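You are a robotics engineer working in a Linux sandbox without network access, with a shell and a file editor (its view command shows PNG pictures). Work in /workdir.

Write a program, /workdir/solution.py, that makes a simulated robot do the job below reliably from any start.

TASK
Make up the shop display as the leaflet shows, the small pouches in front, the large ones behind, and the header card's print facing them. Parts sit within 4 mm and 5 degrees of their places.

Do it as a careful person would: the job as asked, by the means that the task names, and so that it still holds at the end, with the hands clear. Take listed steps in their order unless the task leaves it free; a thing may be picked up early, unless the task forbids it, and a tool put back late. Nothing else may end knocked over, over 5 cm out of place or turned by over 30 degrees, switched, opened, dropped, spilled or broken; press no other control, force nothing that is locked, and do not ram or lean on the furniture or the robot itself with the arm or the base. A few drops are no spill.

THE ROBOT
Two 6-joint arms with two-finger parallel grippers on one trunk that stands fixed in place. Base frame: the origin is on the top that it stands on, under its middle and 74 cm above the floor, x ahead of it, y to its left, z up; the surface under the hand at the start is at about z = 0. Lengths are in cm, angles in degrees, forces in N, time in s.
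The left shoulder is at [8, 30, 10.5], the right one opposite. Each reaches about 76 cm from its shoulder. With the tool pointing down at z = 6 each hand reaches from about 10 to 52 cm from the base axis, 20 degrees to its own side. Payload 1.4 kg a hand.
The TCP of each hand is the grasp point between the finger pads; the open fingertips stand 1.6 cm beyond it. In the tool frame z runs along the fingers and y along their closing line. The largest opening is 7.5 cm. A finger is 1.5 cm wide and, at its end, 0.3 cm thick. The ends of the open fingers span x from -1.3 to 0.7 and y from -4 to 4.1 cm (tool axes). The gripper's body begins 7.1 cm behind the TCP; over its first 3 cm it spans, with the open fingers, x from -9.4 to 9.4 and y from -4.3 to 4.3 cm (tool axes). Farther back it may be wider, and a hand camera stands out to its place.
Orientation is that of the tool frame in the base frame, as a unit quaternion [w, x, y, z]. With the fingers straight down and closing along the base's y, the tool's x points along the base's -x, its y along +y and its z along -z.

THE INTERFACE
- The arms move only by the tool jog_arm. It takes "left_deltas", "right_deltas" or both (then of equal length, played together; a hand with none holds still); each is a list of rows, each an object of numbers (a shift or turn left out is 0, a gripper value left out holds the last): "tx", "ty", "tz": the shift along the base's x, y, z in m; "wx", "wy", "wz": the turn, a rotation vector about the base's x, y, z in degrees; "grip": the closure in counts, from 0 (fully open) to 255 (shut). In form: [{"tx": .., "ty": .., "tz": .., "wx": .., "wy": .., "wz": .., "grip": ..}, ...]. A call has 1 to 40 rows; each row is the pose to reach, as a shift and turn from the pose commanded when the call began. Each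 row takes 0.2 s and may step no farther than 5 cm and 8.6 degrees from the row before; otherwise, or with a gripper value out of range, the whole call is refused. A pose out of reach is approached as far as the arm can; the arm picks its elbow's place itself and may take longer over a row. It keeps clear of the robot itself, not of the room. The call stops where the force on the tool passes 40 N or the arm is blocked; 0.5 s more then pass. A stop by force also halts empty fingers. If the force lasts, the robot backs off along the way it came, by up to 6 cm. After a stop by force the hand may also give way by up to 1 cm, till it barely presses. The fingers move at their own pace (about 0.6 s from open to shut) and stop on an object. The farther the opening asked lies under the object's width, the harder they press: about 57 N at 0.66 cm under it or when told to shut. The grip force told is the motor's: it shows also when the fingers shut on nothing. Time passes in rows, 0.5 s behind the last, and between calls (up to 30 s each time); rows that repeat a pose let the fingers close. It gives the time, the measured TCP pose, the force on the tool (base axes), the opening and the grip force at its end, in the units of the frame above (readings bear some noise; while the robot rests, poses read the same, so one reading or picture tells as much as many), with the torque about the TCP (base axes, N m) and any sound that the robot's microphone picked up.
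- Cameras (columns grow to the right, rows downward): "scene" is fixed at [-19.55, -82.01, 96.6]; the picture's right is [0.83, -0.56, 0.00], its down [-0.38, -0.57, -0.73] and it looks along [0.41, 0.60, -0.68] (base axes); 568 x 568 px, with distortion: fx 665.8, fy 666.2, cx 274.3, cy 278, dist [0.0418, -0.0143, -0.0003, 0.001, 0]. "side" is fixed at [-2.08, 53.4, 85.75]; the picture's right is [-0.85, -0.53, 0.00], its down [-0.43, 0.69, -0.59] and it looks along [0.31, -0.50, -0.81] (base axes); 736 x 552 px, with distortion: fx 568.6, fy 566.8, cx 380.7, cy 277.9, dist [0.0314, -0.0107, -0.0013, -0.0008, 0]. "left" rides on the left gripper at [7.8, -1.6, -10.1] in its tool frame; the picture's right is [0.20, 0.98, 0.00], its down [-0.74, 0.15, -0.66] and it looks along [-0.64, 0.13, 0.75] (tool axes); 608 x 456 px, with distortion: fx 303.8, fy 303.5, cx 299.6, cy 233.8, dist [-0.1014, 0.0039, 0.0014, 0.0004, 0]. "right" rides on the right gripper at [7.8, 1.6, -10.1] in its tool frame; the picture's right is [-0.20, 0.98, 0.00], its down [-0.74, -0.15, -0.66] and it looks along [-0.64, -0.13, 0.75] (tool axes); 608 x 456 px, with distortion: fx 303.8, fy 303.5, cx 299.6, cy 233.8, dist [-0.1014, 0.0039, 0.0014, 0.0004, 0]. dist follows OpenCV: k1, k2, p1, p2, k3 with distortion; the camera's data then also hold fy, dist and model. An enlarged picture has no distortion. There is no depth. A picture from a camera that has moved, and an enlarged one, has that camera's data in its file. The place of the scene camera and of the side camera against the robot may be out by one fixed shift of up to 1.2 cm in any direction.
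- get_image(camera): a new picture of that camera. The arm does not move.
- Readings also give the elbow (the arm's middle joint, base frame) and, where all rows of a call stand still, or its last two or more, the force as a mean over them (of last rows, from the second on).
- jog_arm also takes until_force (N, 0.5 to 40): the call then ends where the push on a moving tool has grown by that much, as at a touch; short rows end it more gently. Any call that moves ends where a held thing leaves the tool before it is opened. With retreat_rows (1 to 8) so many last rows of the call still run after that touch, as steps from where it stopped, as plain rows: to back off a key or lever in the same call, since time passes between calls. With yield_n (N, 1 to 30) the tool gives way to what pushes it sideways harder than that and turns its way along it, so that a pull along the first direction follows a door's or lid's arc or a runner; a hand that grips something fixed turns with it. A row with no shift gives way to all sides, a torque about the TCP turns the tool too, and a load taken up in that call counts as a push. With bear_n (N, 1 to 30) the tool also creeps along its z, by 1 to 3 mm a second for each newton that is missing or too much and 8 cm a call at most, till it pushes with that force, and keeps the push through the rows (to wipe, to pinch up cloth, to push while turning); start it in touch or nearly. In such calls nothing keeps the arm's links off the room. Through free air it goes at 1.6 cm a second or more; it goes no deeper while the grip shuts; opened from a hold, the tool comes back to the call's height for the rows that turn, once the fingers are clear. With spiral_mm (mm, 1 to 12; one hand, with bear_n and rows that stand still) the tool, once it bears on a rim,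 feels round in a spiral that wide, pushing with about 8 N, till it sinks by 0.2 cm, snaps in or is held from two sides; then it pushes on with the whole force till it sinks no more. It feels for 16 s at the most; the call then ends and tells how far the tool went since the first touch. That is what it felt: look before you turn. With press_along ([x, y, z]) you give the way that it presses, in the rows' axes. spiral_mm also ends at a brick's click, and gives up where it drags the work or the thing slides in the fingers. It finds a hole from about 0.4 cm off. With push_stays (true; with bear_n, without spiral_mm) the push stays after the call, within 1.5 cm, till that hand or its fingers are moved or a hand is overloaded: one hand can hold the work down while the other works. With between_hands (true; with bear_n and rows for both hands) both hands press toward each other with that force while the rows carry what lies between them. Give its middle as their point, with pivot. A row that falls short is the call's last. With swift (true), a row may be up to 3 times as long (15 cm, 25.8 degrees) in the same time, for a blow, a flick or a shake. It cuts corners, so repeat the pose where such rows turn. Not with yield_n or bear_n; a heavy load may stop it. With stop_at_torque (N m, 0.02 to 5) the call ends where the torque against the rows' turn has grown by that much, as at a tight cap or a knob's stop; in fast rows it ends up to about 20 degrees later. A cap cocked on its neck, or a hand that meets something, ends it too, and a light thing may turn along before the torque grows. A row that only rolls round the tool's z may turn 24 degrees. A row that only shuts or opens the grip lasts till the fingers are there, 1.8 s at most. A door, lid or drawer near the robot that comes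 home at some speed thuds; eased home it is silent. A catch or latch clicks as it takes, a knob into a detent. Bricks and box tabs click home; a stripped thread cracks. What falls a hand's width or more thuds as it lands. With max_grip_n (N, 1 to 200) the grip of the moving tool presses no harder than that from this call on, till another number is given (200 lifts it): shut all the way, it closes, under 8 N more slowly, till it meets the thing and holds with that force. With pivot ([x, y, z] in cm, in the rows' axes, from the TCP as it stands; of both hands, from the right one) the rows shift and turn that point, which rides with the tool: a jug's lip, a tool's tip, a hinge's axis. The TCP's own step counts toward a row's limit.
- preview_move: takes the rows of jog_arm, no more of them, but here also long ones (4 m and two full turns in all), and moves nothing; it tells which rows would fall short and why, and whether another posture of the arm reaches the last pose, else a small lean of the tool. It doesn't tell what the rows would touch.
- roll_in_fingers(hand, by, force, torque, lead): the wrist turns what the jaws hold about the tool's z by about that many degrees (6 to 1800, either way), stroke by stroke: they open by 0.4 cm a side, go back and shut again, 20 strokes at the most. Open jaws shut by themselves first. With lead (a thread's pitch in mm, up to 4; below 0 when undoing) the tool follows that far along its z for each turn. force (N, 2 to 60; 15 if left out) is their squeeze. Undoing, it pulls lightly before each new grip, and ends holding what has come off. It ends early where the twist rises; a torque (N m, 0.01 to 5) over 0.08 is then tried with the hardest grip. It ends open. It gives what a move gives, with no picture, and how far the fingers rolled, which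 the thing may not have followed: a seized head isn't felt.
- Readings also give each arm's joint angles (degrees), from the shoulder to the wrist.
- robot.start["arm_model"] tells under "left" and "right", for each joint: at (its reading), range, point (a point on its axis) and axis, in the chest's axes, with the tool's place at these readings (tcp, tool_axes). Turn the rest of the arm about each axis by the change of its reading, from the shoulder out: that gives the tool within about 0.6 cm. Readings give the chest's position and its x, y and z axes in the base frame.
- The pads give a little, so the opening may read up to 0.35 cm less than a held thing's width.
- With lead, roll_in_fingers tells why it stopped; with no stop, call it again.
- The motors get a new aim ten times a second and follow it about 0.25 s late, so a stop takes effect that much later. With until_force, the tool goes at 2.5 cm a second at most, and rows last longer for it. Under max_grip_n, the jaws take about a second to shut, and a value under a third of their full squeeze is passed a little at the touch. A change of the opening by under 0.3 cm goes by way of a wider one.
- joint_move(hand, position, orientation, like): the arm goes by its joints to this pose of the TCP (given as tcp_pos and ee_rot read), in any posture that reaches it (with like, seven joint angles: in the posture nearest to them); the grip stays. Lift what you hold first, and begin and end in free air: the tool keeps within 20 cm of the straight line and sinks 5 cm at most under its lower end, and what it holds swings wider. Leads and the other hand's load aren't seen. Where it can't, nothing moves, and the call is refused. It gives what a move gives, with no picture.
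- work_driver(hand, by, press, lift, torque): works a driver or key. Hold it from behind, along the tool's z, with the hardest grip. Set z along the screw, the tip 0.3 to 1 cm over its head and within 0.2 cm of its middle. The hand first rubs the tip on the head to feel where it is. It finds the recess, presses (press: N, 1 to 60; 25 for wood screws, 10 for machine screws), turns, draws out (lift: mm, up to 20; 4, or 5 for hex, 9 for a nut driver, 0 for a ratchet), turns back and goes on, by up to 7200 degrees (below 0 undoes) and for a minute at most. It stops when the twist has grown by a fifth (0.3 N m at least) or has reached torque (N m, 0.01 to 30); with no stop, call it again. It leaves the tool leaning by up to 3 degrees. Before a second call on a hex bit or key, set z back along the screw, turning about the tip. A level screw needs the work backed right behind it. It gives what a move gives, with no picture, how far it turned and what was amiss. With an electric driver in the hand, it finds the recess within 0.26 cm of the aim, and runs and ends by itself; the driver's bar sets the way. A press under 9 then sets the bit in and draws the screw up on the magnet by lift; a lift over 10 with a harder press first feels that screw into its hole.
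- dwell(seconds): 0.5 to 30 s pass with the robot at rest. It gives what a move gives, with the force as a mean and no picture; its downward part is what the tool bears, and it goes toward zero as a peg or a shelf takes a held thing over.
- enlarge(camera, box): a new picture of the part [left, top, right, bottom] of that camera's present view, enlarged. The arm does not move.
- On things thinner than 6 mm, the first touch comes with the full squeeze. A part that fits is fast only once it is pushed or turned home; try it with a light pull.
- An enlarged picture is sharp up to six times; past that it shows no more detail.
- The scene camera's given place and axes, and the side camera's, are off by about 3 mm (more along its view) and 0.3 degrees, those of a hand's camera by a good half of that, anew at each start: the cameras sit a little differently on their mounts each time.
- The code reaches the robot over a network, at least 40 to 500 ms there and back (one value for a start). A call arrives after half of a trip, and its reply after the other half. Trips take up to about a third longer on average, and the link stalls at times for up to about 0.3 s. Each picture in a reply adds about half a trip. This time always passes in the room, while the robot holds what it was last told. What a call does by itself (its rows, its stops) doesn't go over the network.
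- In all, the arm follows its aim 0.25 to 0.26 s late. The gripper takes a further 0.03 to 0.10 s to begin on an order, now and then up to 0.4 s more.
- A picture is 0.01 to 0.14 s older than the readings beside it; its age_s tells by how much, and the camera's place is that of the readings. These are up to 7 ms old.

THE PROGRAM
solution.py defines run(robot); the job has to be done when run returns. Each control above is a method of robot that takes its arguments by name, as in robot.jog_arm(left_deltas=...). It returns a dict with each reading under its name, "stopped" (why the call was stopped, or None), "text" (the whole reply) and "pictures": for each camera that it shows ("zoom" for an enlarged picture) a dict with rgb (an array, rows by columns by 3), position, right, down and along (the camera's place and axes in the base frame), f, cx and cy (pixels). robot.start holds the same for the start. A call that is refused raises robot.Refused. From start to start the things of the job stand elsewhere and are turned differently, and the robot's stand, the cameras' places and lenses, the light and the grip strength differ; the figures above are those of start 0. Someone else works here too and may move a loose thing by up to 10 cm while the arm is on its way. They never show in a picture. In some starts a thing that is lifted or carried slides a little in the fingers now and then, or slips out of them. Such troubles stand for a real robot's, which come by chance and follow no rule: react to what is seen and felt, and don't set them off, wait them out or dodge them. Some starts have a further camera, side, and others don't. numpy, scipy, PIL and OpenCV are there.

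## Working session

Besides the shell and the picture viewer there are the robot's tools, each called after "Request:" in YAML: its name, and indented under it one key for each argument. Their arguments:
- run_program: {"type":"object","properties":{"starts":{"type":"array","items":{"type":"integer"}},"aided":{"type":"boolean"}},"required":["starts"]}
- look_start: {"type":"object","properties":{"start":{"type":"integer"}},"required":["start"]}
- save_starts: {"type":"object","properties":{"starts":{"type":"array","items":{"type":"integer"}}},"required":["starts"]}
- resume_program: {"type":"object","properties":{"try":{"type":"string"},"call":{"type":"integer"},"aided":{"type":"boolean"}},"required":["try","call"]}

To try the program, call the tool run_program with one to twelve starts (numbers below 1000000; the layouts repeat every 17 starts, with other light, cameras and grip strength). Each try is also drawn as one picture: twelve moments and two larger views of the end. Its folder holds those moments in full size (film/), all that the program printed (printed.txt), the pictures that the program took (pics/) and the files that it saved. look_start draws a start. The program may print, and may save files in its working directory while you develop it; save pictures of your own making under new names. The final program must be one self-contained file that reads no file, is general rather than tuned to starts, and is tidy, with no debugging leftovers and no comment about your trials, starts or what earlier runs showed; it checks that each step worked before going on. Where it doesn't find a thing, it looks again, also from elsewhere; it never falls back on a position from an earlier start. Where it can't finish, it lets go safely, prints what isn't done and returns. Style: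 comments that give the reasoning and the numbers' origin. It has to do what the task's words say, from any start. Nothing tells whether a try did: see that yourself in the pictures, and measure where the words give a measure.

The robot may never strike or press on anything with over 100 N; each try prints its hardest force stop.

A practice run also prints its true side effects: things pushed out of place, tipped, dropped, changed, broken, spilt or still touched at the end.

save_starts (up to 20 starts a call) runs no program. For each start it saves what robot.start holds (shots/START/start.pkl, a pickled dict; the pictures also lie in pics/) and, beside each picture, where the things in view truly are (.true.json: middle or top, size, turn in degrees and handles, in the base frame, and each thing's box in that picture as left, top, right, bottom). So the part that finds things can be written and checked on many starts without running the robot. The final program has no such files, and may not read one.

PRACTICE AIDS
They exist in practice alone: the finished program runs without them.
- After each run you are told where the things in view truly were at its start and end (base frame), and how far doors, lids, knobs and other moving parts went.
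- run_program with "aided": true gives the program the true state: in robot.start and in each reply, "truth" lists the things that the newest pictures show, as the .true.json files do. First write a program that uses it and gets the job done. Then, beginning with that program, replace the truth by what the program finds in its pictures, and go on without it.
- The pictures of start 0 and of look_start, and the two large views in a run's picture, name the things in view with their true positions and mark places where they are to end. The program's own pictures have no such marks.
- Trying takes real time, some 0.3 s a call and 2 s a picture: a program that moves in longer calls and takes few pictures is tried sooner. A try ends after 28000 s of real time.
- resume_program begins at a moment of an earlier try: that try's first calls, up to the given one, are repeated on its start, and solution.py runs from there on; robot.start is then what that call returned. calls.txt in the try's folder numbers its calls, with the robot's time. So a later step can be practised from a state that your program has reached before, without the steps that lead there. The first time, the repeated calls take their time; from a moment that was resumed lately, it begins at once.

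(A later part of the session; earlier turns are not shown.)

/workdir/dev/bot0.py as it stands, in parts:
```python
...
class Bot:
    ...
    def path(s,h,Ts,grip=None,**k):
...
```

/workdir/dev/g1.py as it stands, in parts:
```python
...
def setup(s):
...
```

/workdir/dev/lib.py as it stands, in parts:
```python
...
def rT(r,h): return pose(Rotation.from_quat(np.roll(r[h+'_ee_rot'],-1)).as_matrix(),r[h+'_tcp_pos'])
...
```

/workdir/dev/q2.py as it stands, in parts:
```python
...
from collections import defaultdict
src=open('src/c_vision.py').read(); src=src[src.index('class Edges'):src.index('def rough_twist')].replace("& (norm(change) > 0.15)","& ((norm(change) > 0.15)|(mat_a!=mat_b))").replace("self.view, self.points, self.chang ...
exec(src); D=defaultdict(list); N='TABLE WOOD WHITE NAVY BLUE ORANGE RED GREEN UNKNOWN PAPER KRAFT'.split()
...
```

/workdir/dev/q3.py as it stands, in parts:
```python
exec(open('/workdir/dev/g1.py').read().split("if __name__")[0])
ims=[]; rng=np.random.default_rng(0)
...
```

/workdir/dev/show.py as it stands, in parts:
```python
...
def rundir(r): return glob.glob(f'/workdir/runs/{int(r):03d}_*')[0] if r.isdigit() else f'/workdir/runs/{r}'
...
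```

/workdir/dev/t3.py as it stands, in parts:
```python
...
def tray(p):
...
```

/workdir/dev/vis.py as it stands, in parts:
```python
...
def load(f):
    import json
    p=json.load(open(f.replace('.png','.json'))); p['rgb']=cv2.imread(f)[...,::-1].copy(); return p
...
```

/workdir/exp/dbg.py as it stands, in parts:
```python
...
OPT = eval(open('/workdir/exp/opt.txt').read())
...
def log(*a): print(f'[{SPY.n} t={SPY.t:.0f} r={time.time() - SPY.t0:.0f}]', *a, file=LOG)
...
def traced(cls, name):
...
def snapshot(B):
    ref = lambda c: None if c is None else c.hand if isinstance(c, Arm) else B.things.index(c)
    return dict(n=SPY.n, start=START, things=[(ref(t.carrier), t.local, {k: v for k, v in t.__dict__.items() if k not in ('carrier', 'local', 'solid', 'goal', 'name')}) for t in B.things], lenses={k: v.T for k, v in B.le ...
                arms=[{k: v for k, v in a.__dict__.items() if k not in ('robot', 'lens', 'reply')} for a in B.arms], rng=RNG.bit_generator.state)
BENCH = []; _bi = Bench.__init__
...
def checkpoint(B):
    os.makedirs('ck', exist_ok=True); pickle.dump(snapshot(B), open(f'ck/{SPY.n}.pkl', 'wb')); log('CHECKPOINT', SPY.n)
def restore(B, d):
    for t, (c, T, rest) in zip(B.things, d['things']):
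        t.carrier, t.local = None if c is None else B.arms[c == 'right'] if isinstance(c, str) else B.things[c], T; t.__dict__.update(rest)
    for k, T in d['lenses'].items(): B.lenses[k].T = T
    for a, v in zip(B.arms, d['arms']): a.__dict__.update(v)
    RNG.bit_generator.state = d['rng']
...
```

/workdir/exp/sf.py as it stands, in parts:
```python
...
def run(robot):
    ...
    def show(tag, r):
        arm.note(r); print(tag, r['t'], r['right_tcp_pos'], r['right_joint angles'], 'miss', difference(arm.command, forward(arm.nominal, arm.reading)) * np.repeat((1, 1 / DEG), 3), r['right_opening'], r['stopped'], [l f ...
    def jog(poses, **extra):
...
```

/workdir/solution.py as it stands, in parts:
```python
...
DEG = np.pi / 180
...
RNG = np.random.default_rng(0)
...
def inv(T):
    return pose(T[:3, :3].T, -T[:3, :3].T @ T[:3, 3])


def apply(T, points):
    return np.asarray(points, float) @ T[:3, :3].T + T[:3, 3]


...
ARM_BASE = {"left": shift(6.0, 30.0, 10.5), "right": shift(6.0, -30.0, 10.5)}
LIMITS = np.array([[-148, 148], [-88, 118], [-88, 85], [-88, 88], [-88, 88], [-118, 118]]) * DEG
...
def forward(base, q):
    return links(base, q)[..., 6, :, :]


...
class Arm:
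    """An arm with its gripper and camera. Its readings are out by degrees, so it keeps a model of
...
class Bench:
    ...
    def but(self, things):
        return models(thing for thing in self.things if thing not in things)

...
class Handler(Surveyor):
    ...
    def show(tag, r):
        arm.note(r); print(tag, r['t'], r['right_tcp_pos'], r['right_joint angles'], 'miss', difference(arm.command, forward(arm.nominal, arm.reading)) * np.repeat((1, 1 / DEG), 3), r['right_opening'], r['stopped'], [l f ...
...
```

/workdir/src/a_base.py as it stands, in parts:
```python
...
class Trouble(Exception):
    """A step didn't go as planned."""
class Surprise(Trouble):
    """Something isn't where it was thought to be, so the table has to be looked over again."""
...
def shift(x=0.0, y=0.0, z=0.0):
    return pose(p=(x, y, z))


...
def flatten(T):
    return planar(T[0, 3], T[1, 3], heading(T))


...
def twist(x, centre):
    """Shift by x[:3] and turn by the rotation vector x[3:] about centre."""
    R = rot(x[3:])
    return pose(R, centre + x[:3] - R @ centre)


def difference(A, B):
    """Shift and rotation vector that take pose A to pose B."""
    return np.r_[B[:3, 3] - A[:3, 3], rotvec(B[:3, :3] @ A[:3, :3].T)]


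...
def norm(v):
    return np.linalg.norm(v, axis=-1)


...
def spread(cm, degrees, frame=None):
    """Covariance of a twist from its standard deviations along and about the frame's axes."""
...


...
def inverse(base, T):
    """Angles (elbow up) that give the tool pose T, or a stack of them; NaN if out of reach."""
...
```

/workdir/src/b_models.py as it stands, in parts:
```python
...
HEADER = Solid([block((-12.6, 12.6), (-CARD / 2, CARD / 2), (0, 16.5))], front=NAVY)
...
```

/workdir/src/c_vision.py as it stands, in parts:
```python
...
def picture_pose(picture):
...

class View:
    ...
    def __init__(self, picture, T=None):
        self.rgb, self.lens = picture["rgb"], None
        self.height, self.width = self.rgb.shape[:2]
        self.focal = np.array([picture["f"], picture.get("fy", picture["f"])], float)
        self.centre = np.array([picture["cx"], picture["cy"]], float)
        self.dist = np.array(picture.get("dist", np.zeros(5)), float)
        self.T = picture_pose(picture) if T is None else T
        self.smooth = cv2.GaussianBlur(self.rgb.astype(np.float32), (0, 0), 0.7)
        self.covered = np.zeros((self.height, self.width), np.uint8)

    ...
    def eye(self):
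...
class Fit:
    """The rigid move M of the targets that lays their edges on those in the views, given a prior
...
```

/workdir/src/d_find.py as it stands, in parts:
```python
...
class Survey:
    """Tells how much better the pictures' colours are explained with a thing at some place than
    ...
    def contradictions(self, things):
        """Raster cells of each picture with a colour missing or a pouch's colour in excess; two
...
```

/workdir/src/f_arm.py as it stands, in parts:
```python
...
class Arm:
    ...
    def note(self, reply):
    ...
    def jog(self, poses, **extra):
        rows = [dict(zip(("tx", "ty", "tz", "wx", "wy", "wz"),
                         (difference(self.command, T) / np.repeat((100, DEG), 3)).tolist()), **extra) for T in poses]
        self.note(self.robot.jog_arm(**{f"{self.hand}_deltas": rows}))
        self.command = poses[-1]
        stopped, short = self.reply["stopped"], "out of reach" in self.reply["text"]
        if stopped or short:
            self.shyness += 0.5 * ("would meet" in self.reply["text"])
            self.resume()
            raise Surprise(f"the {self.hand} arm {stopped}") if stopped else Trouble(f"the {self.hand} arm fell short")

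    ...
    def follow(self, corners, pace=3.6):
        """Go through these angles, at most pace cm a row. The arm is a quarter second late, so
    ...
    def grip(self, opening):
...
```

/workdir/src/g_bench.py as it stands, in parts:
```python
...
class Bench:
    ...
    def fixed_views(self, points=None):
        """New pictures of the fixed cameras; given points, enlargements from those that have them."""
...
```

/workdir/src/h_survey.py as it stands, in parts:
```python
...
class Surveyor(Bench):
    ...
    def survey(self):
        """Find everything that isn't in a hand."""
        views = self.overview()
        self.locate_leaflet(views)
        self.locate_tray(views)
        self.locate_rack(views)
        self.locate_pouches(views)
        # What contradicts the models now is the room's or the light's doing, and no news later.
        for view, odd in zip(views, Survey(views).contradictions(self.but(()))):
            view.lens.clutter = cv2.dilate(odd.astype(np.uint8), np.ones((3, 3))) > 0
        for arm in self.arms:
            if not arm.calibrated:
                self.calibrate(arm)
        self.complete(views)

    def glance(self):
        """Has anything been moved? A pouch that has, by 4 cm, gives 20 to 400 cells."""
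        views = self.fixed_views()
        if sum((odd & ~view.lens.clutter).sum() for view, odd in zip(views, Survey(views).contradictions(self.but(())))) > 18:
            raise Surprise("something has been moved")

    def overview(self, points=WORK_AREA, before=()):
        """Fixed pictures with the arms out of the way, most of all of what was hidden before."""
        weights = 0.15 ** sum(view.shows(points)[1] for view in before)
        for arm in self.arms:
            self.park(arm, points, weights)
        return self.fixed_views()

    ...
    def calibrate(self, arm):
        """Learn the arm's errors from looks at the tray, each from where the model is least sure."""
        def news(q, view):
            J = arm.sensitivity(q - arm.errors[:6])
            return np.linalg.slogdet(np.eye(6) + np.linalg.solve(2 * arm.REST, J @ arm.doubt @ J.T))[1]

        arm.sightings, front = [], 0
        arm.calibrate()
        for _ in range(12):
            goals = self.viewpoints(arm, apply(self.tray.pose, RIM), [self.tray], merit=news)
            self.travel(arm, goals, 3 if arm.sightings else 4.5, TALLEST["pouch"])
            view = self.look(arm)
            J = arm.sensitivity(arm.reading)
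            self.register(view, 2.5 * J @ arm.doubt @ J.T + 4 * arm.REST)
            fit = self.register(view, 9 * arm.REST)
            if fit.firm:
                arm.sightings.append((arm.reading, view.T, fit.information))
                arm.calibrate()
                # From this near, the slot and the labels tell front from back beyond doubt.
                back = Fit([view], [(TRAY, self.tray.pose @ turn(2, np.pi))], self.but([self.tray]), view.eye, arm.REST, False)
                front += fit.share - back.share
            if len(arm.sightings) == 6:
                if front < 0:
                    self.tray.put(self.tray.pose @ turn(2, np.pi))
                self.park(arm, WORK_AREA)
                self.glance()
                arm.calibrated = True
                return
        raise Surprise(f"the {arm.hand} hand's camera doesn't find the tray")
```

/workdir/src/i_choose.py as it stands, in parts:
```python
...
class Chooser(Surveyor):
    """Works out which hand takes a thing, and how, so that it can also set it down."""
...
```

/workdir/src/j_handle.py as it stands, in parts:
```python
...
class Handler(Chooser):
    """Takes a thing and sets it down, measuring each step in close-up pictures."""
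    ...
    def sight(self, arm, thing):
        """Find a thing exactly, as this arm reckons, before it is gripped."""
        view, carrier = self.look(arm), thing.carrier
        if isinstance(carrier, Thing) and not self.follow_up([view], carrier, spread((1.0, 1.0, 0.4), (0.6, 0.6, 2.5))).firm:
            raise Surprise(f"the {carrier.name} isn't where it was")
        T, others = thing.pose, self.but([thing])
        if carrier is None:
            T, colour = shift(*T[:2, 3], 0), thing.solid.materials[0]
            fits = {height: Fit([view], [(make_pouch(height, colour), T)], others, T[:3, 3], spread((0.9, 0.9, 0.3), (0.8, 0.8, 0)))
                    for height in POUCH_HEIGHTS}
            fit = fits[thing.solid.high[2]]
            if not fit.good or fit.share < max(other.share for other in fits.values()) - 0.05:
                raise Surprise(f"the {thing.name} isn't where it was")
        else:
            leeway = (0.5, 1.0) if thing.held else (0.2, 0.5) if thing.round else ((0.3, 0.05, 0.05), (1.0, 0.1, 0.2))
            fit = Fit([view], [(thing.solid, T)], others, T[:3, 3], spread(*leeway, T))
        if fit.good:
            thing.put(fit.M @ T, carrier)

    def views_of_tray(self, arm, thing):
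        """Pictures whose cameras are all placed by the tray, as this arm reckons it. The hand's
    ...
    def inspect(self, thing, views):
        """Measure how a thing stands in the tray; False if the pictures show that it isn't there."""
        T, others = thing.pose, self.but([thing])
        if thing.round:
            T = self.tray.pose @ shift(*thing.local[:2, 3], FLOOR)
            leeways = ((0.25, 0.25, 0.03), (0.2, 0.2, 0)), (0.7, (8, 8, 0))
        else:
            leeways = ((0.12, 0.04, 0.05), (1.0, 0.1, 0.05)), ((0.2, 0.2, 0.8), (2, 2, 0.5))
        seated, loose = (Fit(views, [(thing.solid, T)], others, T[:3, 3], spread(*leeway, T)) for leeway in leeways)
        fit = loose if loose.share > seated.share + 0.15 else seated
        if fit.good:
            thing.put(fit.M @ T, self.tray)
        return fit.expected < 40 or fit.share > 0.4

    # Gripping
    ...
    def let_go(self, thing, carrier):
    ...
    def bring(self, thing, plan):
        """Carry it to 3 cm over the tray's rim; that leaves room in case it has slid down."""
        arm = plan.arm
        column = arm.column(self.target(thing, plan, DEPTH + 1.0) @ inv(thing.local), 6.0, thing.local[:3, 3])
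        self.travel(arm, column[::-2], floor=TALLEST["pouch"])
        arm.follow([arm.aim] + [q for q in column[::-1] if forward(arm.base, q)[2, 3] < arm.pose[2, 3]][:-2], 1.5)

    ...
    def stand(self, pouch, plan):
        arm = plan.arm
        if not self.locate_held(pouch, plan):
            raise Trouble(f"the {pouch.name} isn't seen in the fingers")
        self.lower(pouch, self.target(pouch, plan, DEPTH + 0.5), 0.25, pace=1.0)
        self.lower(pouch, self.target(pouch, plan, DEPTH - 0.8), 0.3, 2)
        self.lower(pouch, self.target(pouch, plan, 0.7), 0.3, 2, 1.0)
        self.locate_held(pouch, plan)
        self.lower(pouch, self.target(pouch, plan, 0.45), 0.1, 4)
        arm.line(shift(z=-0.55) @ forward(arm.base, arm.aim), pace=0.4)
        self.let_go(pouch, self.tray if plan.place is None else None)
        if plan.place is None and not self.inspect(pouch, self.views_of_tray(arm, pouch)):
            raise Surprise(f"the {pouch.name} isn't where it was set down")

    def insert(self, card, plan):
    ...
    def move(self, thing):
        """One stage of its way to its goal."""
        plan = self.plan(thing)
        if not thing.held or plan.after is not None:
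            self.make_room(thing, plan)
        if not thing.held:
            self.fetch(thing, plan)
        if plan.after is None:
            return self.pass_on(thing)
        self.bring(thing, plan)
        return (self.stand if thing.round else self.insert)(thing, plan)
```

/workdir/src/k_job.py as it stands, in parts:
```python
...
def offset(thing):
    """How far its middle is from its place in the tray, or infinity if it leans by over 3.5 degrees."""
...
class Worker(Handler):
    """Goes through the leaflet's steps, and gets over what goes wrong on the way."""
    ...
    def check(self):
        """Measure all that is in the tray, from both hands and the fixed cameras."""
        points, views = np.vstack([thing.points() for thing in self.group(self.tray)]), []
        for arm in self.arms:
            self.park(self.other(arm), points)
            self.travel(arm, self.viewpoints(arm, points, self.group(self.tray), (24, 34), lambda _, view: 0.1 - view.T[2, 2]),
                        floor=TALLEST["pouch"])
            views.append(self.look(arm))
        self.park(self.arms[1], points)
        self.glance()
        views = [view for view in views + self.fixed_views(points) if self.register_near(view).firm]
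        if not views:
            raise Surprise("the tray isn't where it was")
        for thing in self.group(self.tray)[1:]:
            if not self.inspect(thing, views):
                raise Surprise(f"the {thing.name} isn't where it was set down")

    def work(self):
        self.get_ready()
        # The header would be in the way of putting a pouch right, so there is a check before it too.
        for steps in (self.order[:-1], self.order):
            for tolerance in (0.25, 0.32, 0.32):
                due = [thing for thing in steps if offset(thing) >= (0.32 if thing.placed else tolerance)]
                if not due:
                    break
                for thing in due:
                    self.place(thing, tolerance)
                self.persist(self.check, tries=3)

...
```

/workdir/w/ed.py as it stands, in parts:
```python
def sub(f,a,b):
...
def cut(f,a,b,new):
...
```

```bash
cd /workdir; cat build.py; echo ------; cat exp/dbg.py; echo ------; cat exp/hooks.py; echo ------; cat dev/g1.py; echo -----; cat dev/ck.py; echo ----; cat dev/lib.py; ls dev exp
```

```text
import sys,glob
parts=[open(f).read().strip('\n') for f in sorted(glob.glob('/workdir/src/*.py'))]+[open(f).read() for f in sys.argv[2:]]
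open(sys.argv[1],'w').write('\n\n\n'.join(parts)+'\n')
------
# ---- practice tail: logging, checkpoints
import json, os, pickle, sys, time, traceback, zlib, glob
np.set_printoptions(precision=2, suppress=True, linewidth=200)
OPT = eval(open('/workdir/exp/opt.txt').read())
LOG = open('log.txt', 'w', buffering=1)
class Spy:
    def __init__(s, robot):
        s.r, s.n, s.t, s.start, s.Refused, s.truth, s.pics = robot, 0, 0, robot.start, robot.Refused, {}, 0
        s.t0 = time.time(); s.tag(robot.start)
    def tag(s, r):
        os.makedirs('my', exist_ok=True)
        for k, p in r.get('pictures', {}).items():
            p['file'] = os.path.abspath(f'my/{s.n:04d}_{k}.png'); cv2.imwrite(p['file'], p['rgb'][..., ::-1], [cv2.IMWRITE_PNG_COMPRESSION, 1])
            json.dump({a: np.asarray(b).tolist() for a, b in p.items() if a != 'rgb'}, open(p['file'][:-4] + '.json', 'w'))
        tr = r.get('truth')
        if tr:
            TRUTH.write(pickle.dumps((s.n, tr))); TRUTH.flush()
            if len(tr) == len(s.truth) and BENCH:
                tcps = [a.pose[:3, 3] for a in BENCH[0].arms if len(BENCH[0].group(a))]
                for a, b in zip(s.truth, tr):
                    d = norm(np.subtract(a['centre'], b['centre']))
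                    if (d > 0.35 or abs(a['tilt'] - b['tilt']) > 4) and not (tcps and a['name'].split()[:2] == [t for t in BENCH[0].things if isinstance(t.carrier, Arm)][0].name.split()[:2]):
                        log('** TRUTH', b['name'], a['centre'], '->', b['centre'], 'yaw', a['yaw'], b['yaw'], 'tilt', a['tilt'], b['tilt'])
            s.truth = tr
    def __getattr__(s, name):
        def f(**k):
            t = time.time()
            try: r = getattr(s.r, name)(**k)
            except s.Refused as e:
                log('REFUSED', name, e); raise
            s.n += 1; s.tag(r); s.t = r.get('t', s.t); s.pics += name in ('get_image', 'enlarge')
            h = 'left' if 'left_deltas' in k or k.get('hand') == 'left' else 'right'
            if name in ('jog_arm', 'joint_move'):
                rows = k.get(h + '_deltas', [])
                txt = [l for l in r['text'].split('\n') if not l.startswith(('left_', 'right_', 'chest', 't:'))]
                CALLS.write(f"{s.n} t={s.t:.1f} {name} {h} rows={len(rows)} {rows[-1].get('grip', '') if rows else ''} tcp={r[h + '_tcp_pos']} F={r[h + '_wrist_force']} M={r[h + '_moment']} op={r[h + '_opening']} gf={r[h + '_gripper_force']} stop={r['stopped']} real={time.time() - t:.1f} {txt}\n")
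                if r['stopped']: log('STOPPED', r['stopped'])
            else: CALLS.write(f"{s.n} {name} {k} real={time.time() - t:.1f}\n")
            return r
        return f
CALLS = open('spy.txt', 'w', buffering=1); TRUTH = open('truth.pkl', 'wb'); FITS = open('fits.pkl', 'wb'); NF = [0]
def log(*a): print(f'[{SPY.n} t={SPY.t:.0f} r={time.time() - SPY.t0:.0f}]', *a, file=LOG)
def sid(s):
    for n in ('TRAY', 'RACK', 'LEAFLET', 'LONG', 'SHORT', 'HEADER'):
        if globals()[n] is s: return n
    return (float(s.high[2]), int(s.materials[0]))
_vi = View.__init__
def _view(s, picture, T=None): _vi(s, picture, T); s.file = picture.get('file')
View.__init__ = _view
_fi = Fit.__init__
def _fit(s, views, targets, others, centre, covariance, search=True):
    t = time.time(); _fi(s, views, targets, others, centre, covariance, search)
    f = sys._getframe(1); who = []
    while f and len(who) < 3:
        if f.f_code.co_name[0] not in '<_': who.append(f.f_code.co_name)
        f = f.f_back
    FITS.write(pickle.dumps(dict(n=SPY.n, who=who, views=[(v.file, v.T, zlib.compress(v.covered.tobytes())) for v in views], targets=[(sid(a), T) for a, T in targets],
        others=[(sid(a), T) for a, T in others], centre=centre, cov=covariance, M=s.M, share=s.share, count=s.count, search=search))); FITS.flush()
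    x = getattr(s, 'x', np.zeros(6)); sd = np.sqrt(np.diag(s.covariance)); k = np.repeat((1, 1 / DEG), 3)
    if 'best_fitting' not in who: log(f'   fit#{NF[0]}', '<'.join(who), sid(targets[0][0]), f'views={len(views)} share={s.share:.2f} n={s.count} x={x * k} sd={sd * k} {time.time() - t:.1f}s')
    NF[0] += 1
Fit.__init__ = _fit
def brief(a):
    if isinstance(a, Thing): return a.name
    if isinstance(a, Arm): return a.hand
    if isinstance(a, Plan): return f'Plan({a.cost:.1f} {a.arm.hand} grip={a.grip[:3, 3]} {np.arctan2(a.grip[0, 2], -a.grip[2, 2]) / DEG:.0f} {"+" if a.grip[1, 1] > 0 else "-"} {a.before / DEG} {a.after / DEG} {None if a.place is None else a.place[:2, 3]})'
    if isinstance(a, (int, float, str, bool, np.floating, np.bool_)): return f'{a:.2f}' if isinstance(a, float) else str(a)
    return ''
def traced(cls, name):
    f = getattr(cls, name)
    def g(s, *a, **k):
        log('>', name, *[brief(x) for x in a])
        try: return f(s, *a, **k)
        except Trouble as e:
            if not hasattr(e, 'told'): e.told = 1; log('!!', name, repr(e))
            raise
    setattr(cls, name, g)
def snapshot(B):
    ref = lambda c: None if c is None else c.hand if isinstance(c, Arm) else B.things.index(c)
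    return dict(n=SPY.n, start=START, things=[(ref(t.carrier), t.local, {k: v for k, v in t.__dict__.items() if k not in ('carrier', 'local', 'solid', 'goal', 'name')}) for t in B.things], lenses={k: v.T for k, v in B.lenses.items()},
                arms=[{k: v for k, v in a.__dict__.items() if k not in ('robot', 'lens', 'reply')} for a in B.arms], rng=RNG.bit_generator.state)
BENCH = []; _bi = Bench.__init__
def _bench(s, robot): _bi(s, robot); BENCH.append(s)
Bench.__init__ = _bench
def checkpoint(B):
    os.makedirs('ck', exist_ok=True); pickle.dump(snapshot(B), open(f'ck/{SPY.n}.pkl', 'wb')); log('CHECKPOINT', SPY.n)
def restore(B, d):
    for t, (c, T, rest) in zip(B.things, d['things']):
        t.carrier, t.local = None if c is None else B.arms[c == 'right'] if isinstance(c, str) else B.things[c], T; t.__dict__.update(rest)
    for k, T in d['lenses'].items(): B.lenses[k].T = T
    for a, v in zip(B.arms, d['arms']): a.__dict__.update(v)
    RNG.bit_generator.state = d['rng']
exec(open('/workdir/exp/hooks.py').read())
_run = run
def run(robot):
    global SPY, START
    SPY = Spy(robot); START = os.path.abspath('start.pkl')
    if OPT.get('resume'):
        d = pickle.load(open(OPT['resume'], 'rb')); START = d['start']; SPY.start = pickle.load(open(START, 'rb')); SPY.n = d['n']
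        Handler.get_bearings = lambda s: restore(s, d)
    else: pickle.dump(dict(robot.start), open(START, 'wb'))
    try: _run(SPY)
    except BaseException as e:
        log(traceback.format_exc()); print('EXC', repr(e)[:300]); checkpoint(BENCH[0])
    log('END'); print(f'calls {SPY.n} pics {SPY.pics} t={SPY.t:.0f} real={time.time() - SPY.t0:.0f}')
------
for _n in 'get_bearings overview locate_leaflet locate_tray locate_rack locate_pouches complete calibrate make_room fetch bring stand insert let_go'.split(): traced(Handler, _n)
_move = Handler.move
def move(s, thing, *a):
    if thing.carrier is s.tray and OPT.get('resume'): return Plan(0, None, None, None, None, None)
    checkpoint(s); log('=== MOVE', thing.name)
    if OPT.get('stop') == thing.name: raise SystemExit
    return _move(s, thing, *a)
Handler.move = move
_settle = Arm.settle
def settle(s, points, *a):
    n = SPY.n; _settle(s, points, *a)
    log('   settle', SPY.n - n, (apply(s.pose, points) - apply(forward(s.base, s.aim), points)).ravel(), 'F', s.reply[s.hand + '_wrist_force'])
Arm.settle = settle
------
exec(open('/workdir/dev/lib.py').read())
leaf=pickle.load(open('w/leaf.pkl','rb'))
class Fake:
    def __init__(s,n): s.start=pickle.load(open(f'/workdir/shots/{n}/start.pkl','rb'))
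def setup(s):
    H=Handler(Fake(s)); tr=json.load(open(f'shots/{s}/pics/000_scene.true.json'))['things']; tray,rack,pouches=true_things(tr)
    H.tray.put(tray); H.rack.put(rack); H.leaflet.put(leaf[s])
    views=[H.cover(View(H.robot.start['pictures'][c])) for c in H.lenses]
    for p,(so,T) in zip(H.pouches,pouches): p.put(T)
    sv=Survey(views); rest=H.pouches[9:]
    for p,(g,x) in zip(rest,find_pouches(sv,sv.layer(H.but(rest)),TABLE_PLACES['pouch'],[p.solid for p in rest])):
        p.put(shift(*x))
        if g<20: print('weak',p.name,g,x)
    return H
if __name__=='__main__':
  for s in map(int,sys.argv[1:]):
    H=setup(s); out=[]; t=time.time()
    for th in H.cards[3:5]+H.cards[:3]+H.pouches+H.cards[5:]:
        for k in range(3):
            try: p=H.plan(th)
            except Trouble as e: out.append('XXXX'); th.put(H.tray.pose@th.goal,H.tray); break
            tilt=np.arctan2(abs(p.grip[0,2]),-p.grip[2,2])/DEG
            out.append(f'{p.arm.hand[0].upper()}{tilt:.0f}:{p.cost:.1f}'+('>' if p.place is not None else '')+(f'({p.grip[0,3]:.0f},{p.grip[2,3]:.0f})' if th.solid is HEADER else ''))
            th.put(H.target(th,p),H.tray if p.place is None else None)
            if p.place is None: break
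    print(s,' '.join(out),f'{time.time()-t:.0f}s')
-----
exec(open('/workdir/dev/show.py').read().split("if __name__")[0])
class Still:
    def __init__(s,start): s.start=start
def bench_at(r,n=None,cls=None):
    fs=sorted(glob.glob(rundir(r)+'/ck/*.pkl'),key=lambda f:int(os.path.basename(f)[:-4]))
    d=pickle.load(open(fs[-1] if n is None else rundir(r)+f'/ck/{n}.pkl','rb')); B=(cls or Handler)(Still(pickle.load(open(d['start'],'rb'))))
    for t,(c,T,rest) in zip(B.things,d['things']):
        t.carrier,t.local=None if c is None else B.arms[c=='right'] if isinstance(c,str) else B.things[c],T; t.__dict__.update(rest)
    for k,T in d['lenses'].items(): B.lenses[k].T=T
    for a,v in zip(B.arms,d['arms']): a.__dict__.update(v)
    return B
----
import os
os.environ['OMP_NUM_THREADS']='1'; os.environ['OPENBLAS_NUM_THREADS']='1'
import glob,pickle,json,time,sys
sys.path.insert(0,'/workdir')
for f in sorted(glob.glob('/workdir/src/*.py')): exec(compile(open(f).read(),f,'exec'))
from w.mont import mont
np.set_printoptions(precision=3,suppress=True,linewidth=200)
def loadpic(f):
    p=json.load(open(f.replace('.png','.json'))); p['rgb']=cv2.imread(f)[...,::-1].copy(); return p
def rT(r,h): return pose(Rotation.from_quat(np.roll(r[h+'_ee_rot'],-1)).as_matrix(),r[h+'_tcp_pos'])
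def draw(view,targets,others=(),k=1):
    im=view.rgb[...,::-1].copy(); im[view.covered>0]=im[view.covered>0]*.7+(70,0,0)
    im=cv2.resize(im,None,fx=k,fy=k,interpolation=cv2.INTER_CUBIC); e=Edges(view,targets,others) if len(targets) else ()
    if len(e):
        r,ok=e.match(3)
        for p,a,b in zip(e.pixels,r,ok):
            cv2.circle(im,tuple(np.rint(((p+.5)*k-.5)*8).astype(int)),7,(0,255,0) if b and abs(a)<1 else (255,0,255),-1,cv2.LINE_AA,3)
    return im
def tpose(t): return planar(*t['centre'][:2],t['yaw']*DEG)
def true_things(tr):
    tray=tpose(tr[0]); rack=tpose(tr[3])@shift(0,1.8,0); col={v:k for k,v in COLOURS.items()}
    return tray,rack,[(make_pouch(t['size'][2],col[t['name'].split()[1]]),planar(*t['centre'][:2])) for t in tr[7:]]
dev:
__pycache__
bot0.py
c1.py
c2.py
c3.py
ck.py
dry.py
f1.py
f2.py
g1.py
g2.py
g3.py
k1.py
k2.py
kin.py
l1.py
lib.py
m1.py
m2.py
m3.py
m4.py
m5.py
p1.py
p2.py
p3.py
q1.py
q2.py
q3.py
score.py
show.py
t1.py
t2.py
t3.py
t4.py
t5.py
tr.py
vis.py

exp:
cal.py
dbg.py
fine.py
hooks.py
opt.txt
prev.py
sf.py
```

```bash
cd /workdir; cat dev/show.py; echo -----; cat dev/score.py; echo -----; cat dev/tr.py; echo ----; cat w/ed.py; ls runs; cat w/src_bak2/i_*.py | sed -n 1,400p | grep -n "def " 
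```

```text
# python dev/show.py run k idx... : overlays of logged fits
exec(open('/workdir/dev/lib.py').read())
import zlib
def stream(f):
    out=[]; f=open(f,'rb')
    while True:
        try: out.append(pickle.load(f))
        except Exception: return out
def solid_of(s): return globals()[s] if isinstance(s,str) else make_pouch(*s)
def load_fit(d):
    views=[]
    for f,T,c in d['views']:
        v=View(loadpic(f),T); v.covered=np.frombuffer(zlib.decompress(c),np.uint8).reshape(v.height,v.width).copy(); views.append(v)
    return views,[(solid_of(s),T) for s,T in d['targets']],[(solid_of(s),T) for s,T in d['others']]
def rundir(r): return glob.glob(f'/workdir/runs/{int(r):03d}_*')[0] if r.isdigit() else f'/workdir/runs/{r}'
if __name__=='__main__':
    F=stream(rundir(sys.argv[1])+'/fits.pkl'); k=float(sys.argv[2]); ims=[]
    for i in sys.argv[3:]:
        d=F[int(i)]; views,t,o=load_fit(d)
        for v in views:
            im=draw(v,moved(d['M'],t),o,k); cv2.putText(im,f"#{i} {d['share']:.2f}",(5,20),0,.6,(0,255,255),2); ims.append(im)
    mont(ims,min(len(ims),2 if len(ims)<5 else 3),'/workdir/w/o.png',1)
-----
# placement errors from the logged truth (aided runs)
exec(open('/workdir/dev/show.py').read().split("if __name__")[0])
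def score(r):
    S=stream(rundir(r)+'/truth.pkl'); last={}
    n,tr=S[-1]; print(n,len(tr),tr[0] if len(sys.argv)>2 else '')
    tray=[t for t in tr if t['name']=='display tray'][0]; T=tpose(tray); out=[]
    for t in tr:
        p=apply(inv(T),t['centre']); w=t['name'].split()
        if abs(p[0])>14 or abs(p[1])>11 or t is tray: continue
        if w[-1]=='pouch': g=(COLUMN_X[list(COLOURS.values()).index(w[1])],ROW_Y[['small','medium','large'].index(w[0])],.6+t['size'][2]/2)
        elif w[0]=='short': g=(min(CROSS_X,key=lambda x:abs(x-p[0])),ROW_Y[1],2.5)
        elif w[0]=='long': g=(0,min(GUIDE_Y,key=lambda x:abs(x-p[1])),2.5)
        else: g=(0,SLOT_Y,8.85)
        d=(p-g)*10; out.append(f"{w[0][:2]}{w[1][0]}({d[0]:.0f},{d[1]:.0f},{d[2]:.0f}{'' if not t['tilt'] else ' t%d'%t['tilt']})")
    print(r,' '.join(out))
for r in sys.argv[1:]: score(r)
-----
# python dev/tr.py run from to [name words]: calls with the truth of a thing
exec(open('/workdir/dev/show.py').read().split("if __name__")[0])
d=rundir(sys.argv[1]); S=dict(stream(d+'/truth.pkl')); a,b=int(sys.argv[2]),int(sys.argv[3]); i=int(sys.argv[4])
for l in open(d+'/spy.txt'):
    n=int(l.split()[0])
    if a<=n<=b:
        t=S.get(n,[None]*16)[i]; extra=l[l.index('real='):].split(' ',1)[-1] if 'jog' in l else ''
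        extra=[x for x in eval(extra) if 'joints allow' not in x] if extra else ''
        print(l[:l.index('real=')].replace('jog_arm','').replace('stop=None','').replace(', ',',')[:150],t and (t['centre'],t['yaw'],t['tilt']),extra or '')
----
def sub(f,a,b):
    f='/workdir/src/'+f; s=open(f).read(); assert s.count(a)==1,(f,a,s.count(a)); open(f,'w').write(s.replace(a,b))
def cut(f,a,b,new):
    f='/workdir/src/'+f; s=open(f).read(); assert s.count(a)==1,(f,a,s.count(a)); i=s.index(a); j=len(s) if b is None else s.index(b,i); open(f,'w').write(s[:i]+new+s[j:])
002_start16
003_start15
004_start16
005_start16
006_start16
007_start16
008_start16
009_start0
009_start1
009_start10
009_start12
009_start13
009_start14
009_start15
009_start2
009_start4
009_start7
009_start8
010_start0
010_start4
010_start8
011_start4
011_start8
012_start0
013_start0
014_start0
015_start1
015_start2
016_start3
017_start1
017_start2
017_start4
017_start5
017_start6
017_start8
018_start8
019_start0
10:def grips_of(thing):
34:def bearings(thing, taking):
42:def posed(T, bearing, height, depth):
49:def upright(thing):
53:def backing(arm, thing, tools):
70:def gape(thing, taking):
80:    def rate(self, arm, thing, T, grips, taking):
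97:    def plan(self, thing):
104:        def best(arm, take, leave, place=None):
120:    def free_spots(self, thing, *arms):
133:    def source(self, thing, plan, height=0.0):
136:    def target(self, thing, plan, height=0.0):
139:    def make_room(self, thing, plan):
150:        def broadside(_, view):
160:    def sight(self, arm, thing):
179:    def views_of_tray(self, arm, thing, watched):
193:    def measure(self, arm, thing, views):
203:    def fetch(self, thing, plan):
221:    def bring(self, thing, plan):
229:    def let_go(self, thing, carrier):
236:    def stand(self, pouch, plan):
239:        def lower(height, tolerance):
243:        def remeasure():
252:    def insert(self, card, plan):
258:        def tool(end, height, inside, rise):
262:        def go(*where, tolerance=0.12, tries=3):
280:    def move(self, thing):
```

```bash
cd /workdir; cp -r src w/src_bak3; cat > w/e1.py <<'EOF'
exec(open('/workdir/w/ed.py').read())
sub('j_handle.py','T, colour = shift(*T[:2, 3], 0), thing.solid.materials[0]','T, colour = flatten(T), thing.solid.materials[0]')
sub('j_handle.py','arm.follow([arm.aim] + [q for q in column','arm.follow([arm.aim] * 2 + [q for q in column')
sub('j_handle.py','''        self.let_go(pouch, self.tray if plan.place is None else None)
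        if plan.place is None and not self.inspect(pouch, self.views_of_tray(arm, pouch)):
            raise Surprise(f"the {pouch.name} isn't where it was set down")
''','''        self.let_go(pouch, self.tray if plan.place is None else None)
''')
sub('j_handle.py','''        return (self.stand if thing.round else self.insert)(thing, plan)''','''        (self.stand if thing.round else self.insert)(thing, plan)
        if thing.placed:
            self.inspect(thing, self.views_of_tray(plan.arm, thing))''')
sub('j_handle.py','''        """Measure how a thing stands in the tray; False if the pictures show that it isn't there."""''','''        """Measure how a thing stands in the tray."""''')
sub('j_handle.py','''        return fit.expected < 40 or fit.share > 0.4
''','''        elif fit.expected > 40 and fit.share < 0.4:
            raise Surprise(f"the {thing.name} isn't where it was set down")
''')
sub('k_job.py','''            if not self.inspect(thing, views):
                raise Surprise(f"the {thing.name} isn't where it was set down")
''','''            self.inspect(thing, views)
''')
sub('k_job.py','if offset(thing) >= (0.32 if thing.placed else tolerance)]','if offset(thing) >= 0.32]')
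sub('h_survey.py','''        for view, odd in zip(views, Survey(views).contradictions(self.but(()))):
            view.lens.clutter = cv2.dilate(odd.astype(np.uint8), np.ones((3, 3))) > 0
''','''        self.news(views)
''')
cut('h_survey.py','    def glance(self):','    def overview','''    def news(self, views):
        """Raster cells that contradict the models and haven't done so before."""
        count = 0
        for view, odd in zip(views, Survey(views).contradictions(self.but(()))):
            count += (odd & ~view.lens.clutter).sum()
            view.lens.clutter |= cv2.dilate(odd.astype(np.uint8), np.ones((3, 3))) > 0
        return count

    def glance(self):
        """Has anything been moved? A pouch that has, by 4 cm, gives 20 to 400 cells."""
        if self.news(self.fixed_views()) > 18:
            raise Surprise("something has been moved")

''')
sub('h_survey.py','''        def news(q, view):''','''        def gain(q, view):''')
sub('h_survey.py','merit=news)','merit=gain)')
sub('c_vision.py','self.rgb, self.lens = picture["rgb"], None','self.rgb, self.lens, self.clutter = picture["rgb"], None, np.False_')
sub('f_arm.py','''        self.note(self.robot.jog_arm(**{f"{self.hand}_deltas": rows}))
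''','''        try:
            self.note(self.robot.jog_arm(**{f"{self.hand}_deltas": rows}))
        except self.robot.Refused as refusal:
            raise Trouble(f"a move was refused: {refusal}") from refusal
''')
EOF
python w/e1.py
cat > dev/dry2.py <<'EOF'
# logic test: kinematic fake robot, perfect vision.  python dev/dry2.py starts...
exec(open('/workdir/dev/g1.py').read().split("if __name__")[0])
import traceback
VERB=os.environ.get('V')
class Robot:
    class Refused(Exception): pass
    def __init__(s,n):
        s.start=pickle.load(open(f'/workdir/shots/{n}/start.pkl','rb')); s.T={h:rT(s.start,h) for h in ARM_BASE}; s.op={h:7.5 for h in ARM_BASE}
        s.mount={h:inv(s.T[h])@picture_pose(s.start['pictures'][h]) for h in ARM_BASE}; s.calls=s.rows=s.pics=0; s.width=0
    def reply(s):
        r=dict(stopped=None,text='')
        for h,T in s.T.items(): r[h+'_tcp_pos']=T[:3,3]; r[h+'_ee_rot']=np.roll(Rotation.from_matrix(T[:3,:3]).as_quat(),1); r[h+'_opening']=s.op[h]; r[h+'_joint angles']=[0]*7
        return r
    def jog_arm(s,**k):
        s.calls+=1; h='left' if 'left_deltas' in k else 'right'; rows=k[h+'_deltas']; T0=s.T[h]; prev=T0; s.rows+=len(rows); assert 1<=len(rows)<=40
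        for r in rows:
            d=np.array([r[a] for a in ('tx','ty','tz','wx','wy','wz')])*np.repeat((100,DEG),3); T=twist(d,T0[:3,3])@T0; e=difference(prev,T)
            assert norm(e[:3])<=5 and norm(e[3:])<=8.6*DEG,e
            q=inverse(ARM_BASE[h],T); assert ((q>LIMITS[:,0]-1e-6)&(q<LIMITS[:,1]+1e-6)).all(),q
            prev=T
            if 'grip' in r: s.op[h]=7.5*(1-r['grip']/255) if r['grip']<255 else s.width
        s.T[h]=prev; return s.reply()
    def get_image(s,camera):
        s.pics+=1; p=dict(s.start['pictures'][camera])
        if camera in s.T: T=s.T[camera]@s.mount[camera]; p.update(position=T[:3,3],right=T[:3,0],down=T[:3,1],along=T[:3,2])
        return dict(pictures={camera:p})
    def enlarge(s,camera,box): return dict(pictures={'zoom':s.get_image(camera)['pictures'][camera]})
def fit_init(s,views,targets,others,centre,covariance,search=True):
    s.M=np.eye(4); s.share=s.worst=.9; s.count=s.expected=500; s.covariance=covariance; s.information=np.linalg.inv(spread(.03,.1))
def dry(n):
    H=setup(n); R=Robot(n); W=Worker(R); out=[]
    real=Fit.__init__; Fit.__init__=fit_init
    W.leaflet.local=H.leaflet.local
    def loc(v): 
        if W.tray.local is None:
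            for a,b in zip(W.things,H.things): a.local=b.local
    W.locate_leaflet=W.locate_rack=W.locate_pouches=lambda v:0; W.locate_tray=loc; W.news=lambda v:0
    def close_on(arm,thing,tool): R.width=4.2 if thing.round else .2; Handler.close_on(W,arm,thing,tool)
    W.close_on=close_on
    def plan(th):
        p=Chooser.plan(W,th); tilt=np.arctan2(abs(p.grip[0,2]),-p.grip[2,2])/DEG
        out.append(f'{p.arm.hand[0].upper()}{tilt:.0f}:{p.cost:.1f}'+('>' if p.place is not None else '~' if p.after is None else '')+(f'({p.grip[0,3]:.0f},{p.grip[2,3]:.0f})' if th.solid is HEADER else ''))
        if VERB: print(th.name,out[-1],flush=True)
        return p
    W.plan=plan; t=time.time(); globals()['W']=W
    try: W.work()
    except Exception: traceback.print_exc()
    Fit.__init__=real
    print(n,' '.join(out),f'calls {R.calls} rows {R.rows} pics {R.pics} {time.time()-t:.0f}s',[t.name for t in W.order if offset(t)>.4],flush=True)
if __name__=='__main__':
    for n in map(int,sys.argv[1:]): dry(n)
EOF
timeout 550 python dev/dry2.py 0 7
```

```text
0 L8:1.9 L0:3.3 L0:3.0 L8:3.0 L16:3.3 R0:1.5 R0:2.3 R0:1.5 R8:2.2 R8:0.1 R8:0.2 R16:0.5 R24:1.1 R16:0.5 R40:2.6 R24:1.4 R32:2.2 L20:0.8(0,12) calls 375 rows 2326 pics 216 103s []
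the hands can't pass on the header card; trying again
the hands can't pass on the header card; trying again
7 L24:2.2 L24:4.8 L24:3.9 L24:4.2 L32:4.9 L0:1.5 L0:1.6 L0:1.5 L0:1.5 L0:0.1 L0:0.1 L8:0.3 L8:0.6 L8:0.1 L40:2.6 L16:0.8 L24:1.1 L50:21.3~(5,15) R80:20.0~(-8,5) R80:20.0~(-8,5) R80:20.0~(-8,5) L20:1.5(11,12) calls 398 rows 2386 pics 218 146s []
```

```bash
cd /workdir; (nohup python dev/dry2.py 13 14 1 2 3 4 5 6 8 9 10 11 12 15 16 > w/dry2.txt 2>&1 &) 
python - <<'EOF'
s=open('/workdir/exp/dbg.py').read()
s=s.replace("{a.after / DEG} ","{None if a.after is None else a.after / DEG} ")
a=s.index('def snapshot(B):'); b=s.index('BENCH = []')
s=s[:a]+'''def snapshot(B):
    ref = lambda c: None if c is None else c.hand if isinstance(c, Arm) else B.things.index(c)
    return dict(n=SPY.n, start=START, things=[(ref(t.carrier), t.local, t.origin and (ref(t.origin[0]), t.origin[1]), {k: v for k, v in t.__dict__.items() if k not in ('carrier', 'local', 'solid', 'goal', 'name', 'origin')}) for t in B.things],
                lenses={k: (v.T, v.clutter) for k, v in B.lenses.items()}, doubtful=B.doubtful,
                arms=[{k: v for k, v in a.__dict__.items() if k not in ('robot', 'lens')} | dict(reply={k: v for k, v in a.reply.items() if k != 'pictures'}) for a in B.arms], rng=RNG.bit_generator.state)
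'''+s[b:]
a=s.index('def restore(B, d):'); b=s.index("exec(open('/workdir/exp/hooks.py')")
s=s[:a]+"exec(open('/workdir/exp/restore.py').read())\n"+s[b:]
s=s.replace("Handler.get_bearings = lambda s: restore(s, d)","Worker.get_ready = lambda s: restore(s, d)")
s=s.replace("f'views={len(views)} share={s.share:.2f} n={s.count}","f'views={len(views)} share={s.share:.2f} worst={s.worst:.2f} n={s.count}")
s=s.replace("        except Trouble as e:\n            if not hasattr(e, 'told'): e.told = 1; log('!!', name, repr(e))","        except Exception as e:\n            if not hasattr(e, 'told'): e.told = 1; log('!!', name, repr(e), '' if isinstance(e, Trouble) else traceback.format_exc())")
s=s.replace("    log('END');","    checkpoint(BENCH[0]); log('OFFSETS', [f'{offset(t):.2f}' for t in BENCH[0].order])\n    log('END');")
open('/workdir/exp/dbg.py','w').write(s)
open('/workdir/exp/restore.py','w').write('''def restore(B, d):
    deref = lambda c: None if c is None else B.arms[c == 'right'] if isinstance(c, str) else B.things[c]
    for t, (c, T, o, rest) in zip(B.things, d['things']):
        t.carrier, t.local, t.origin = deref(c), T, o and (deref(o[0]), o[1]); t.__dict__.update(rest)
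    for k, (T, c) in d['lenses'].items(): B.lenses[k].T, B.lenses[k].clutter = T, c
    for a, v in zip(B.arms, d['arms']): a.__dict__.update(v)
    RNG.bit_generator.state = d['rng']; B.doubtful = d['doubtful']
''')
open('/workdir/exp/hooks.py','w').write('''for _n in 'get_ready survey overview locate_leaflet locate_tray locate_rack locate_pouches complete calibrate make_room fetch pass_on bring stand insert let_go check get_clear let_go_safely glance plan move'.split():
    if hasattr(Worker, _n): traced(Worker, _n)
_move = Worker.move
def move(s, thing, *a):
    checkpoint(s); log('=== MOVE', thing.name)
    if OPT.get('stop') == thing.name: raise SystemExit
    r = _move(s, thing, *a)
    if thing.placed: log('   OFFSET', thing.name, f'{offset(thing):.2f}', thing.local[:3, 3] - thing.goal[:3, 3])
    return r
Worker.move = move
_news = Worker.news
def news(s, views):
    r = _news(s, views); log('   news', r); return r
Worker.news = news
_settle = Arm.settle
def settle(s, points, *a):
    n = SPY.n; _settle(s, points, *a)
    log('   settle', SPY.n - n, (apply(s.pose, points) - apply(forward(s.base, s.aim), points)).ravel(), 'F', s.reply[s.hand + '_wrist_force'])
Arm.settle = settle
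''')
open('/workdir/dev/ck.py','w').write('''exec(open('/workdir/dev/show.py').read().split("if __name__")[0])
exec(open('/workdir/exp/restore.py').read())
class Still:
    def __init__(s,start): s.start=start
def bench_at(r,n=None):
    fs=sorted(glob.glob(rundir(r)+'/ck/*.pkl'),key=lambda f:int(os.path.basename(f)[:-4]))
    d=pickle.load(open(fs[-1] if n is None else rundir(r)+f'/ck/{n}.pkl','rb')); B=Worker(Still(pickle.load(open(d['start'],'rb')))); restore(B,d)
    return B
''')
EOF
echo '{}' > exp/opt.txt; python build.py solution.py exp/dbg.py; python -c "import ast;ast.parse(open('solution.py').read())"; grep -n "def rundir" dev/show.py; df -h /workdir | tail -1; du -sh runs; free -m
```

```text
15:def rundir(r): return glob.glob(f'/workdir/runs/{int(r):03d}_*')[0] if r.isdigit() else f'/workdir/runs/{r}'
/dev/vda        252G  2.7G   79G   4% /
1003M	runs
               total        used        free      shared  buff/cache   available
Mem:            3987         393        3567          13         248        3593
Swap:              0           0           0
```

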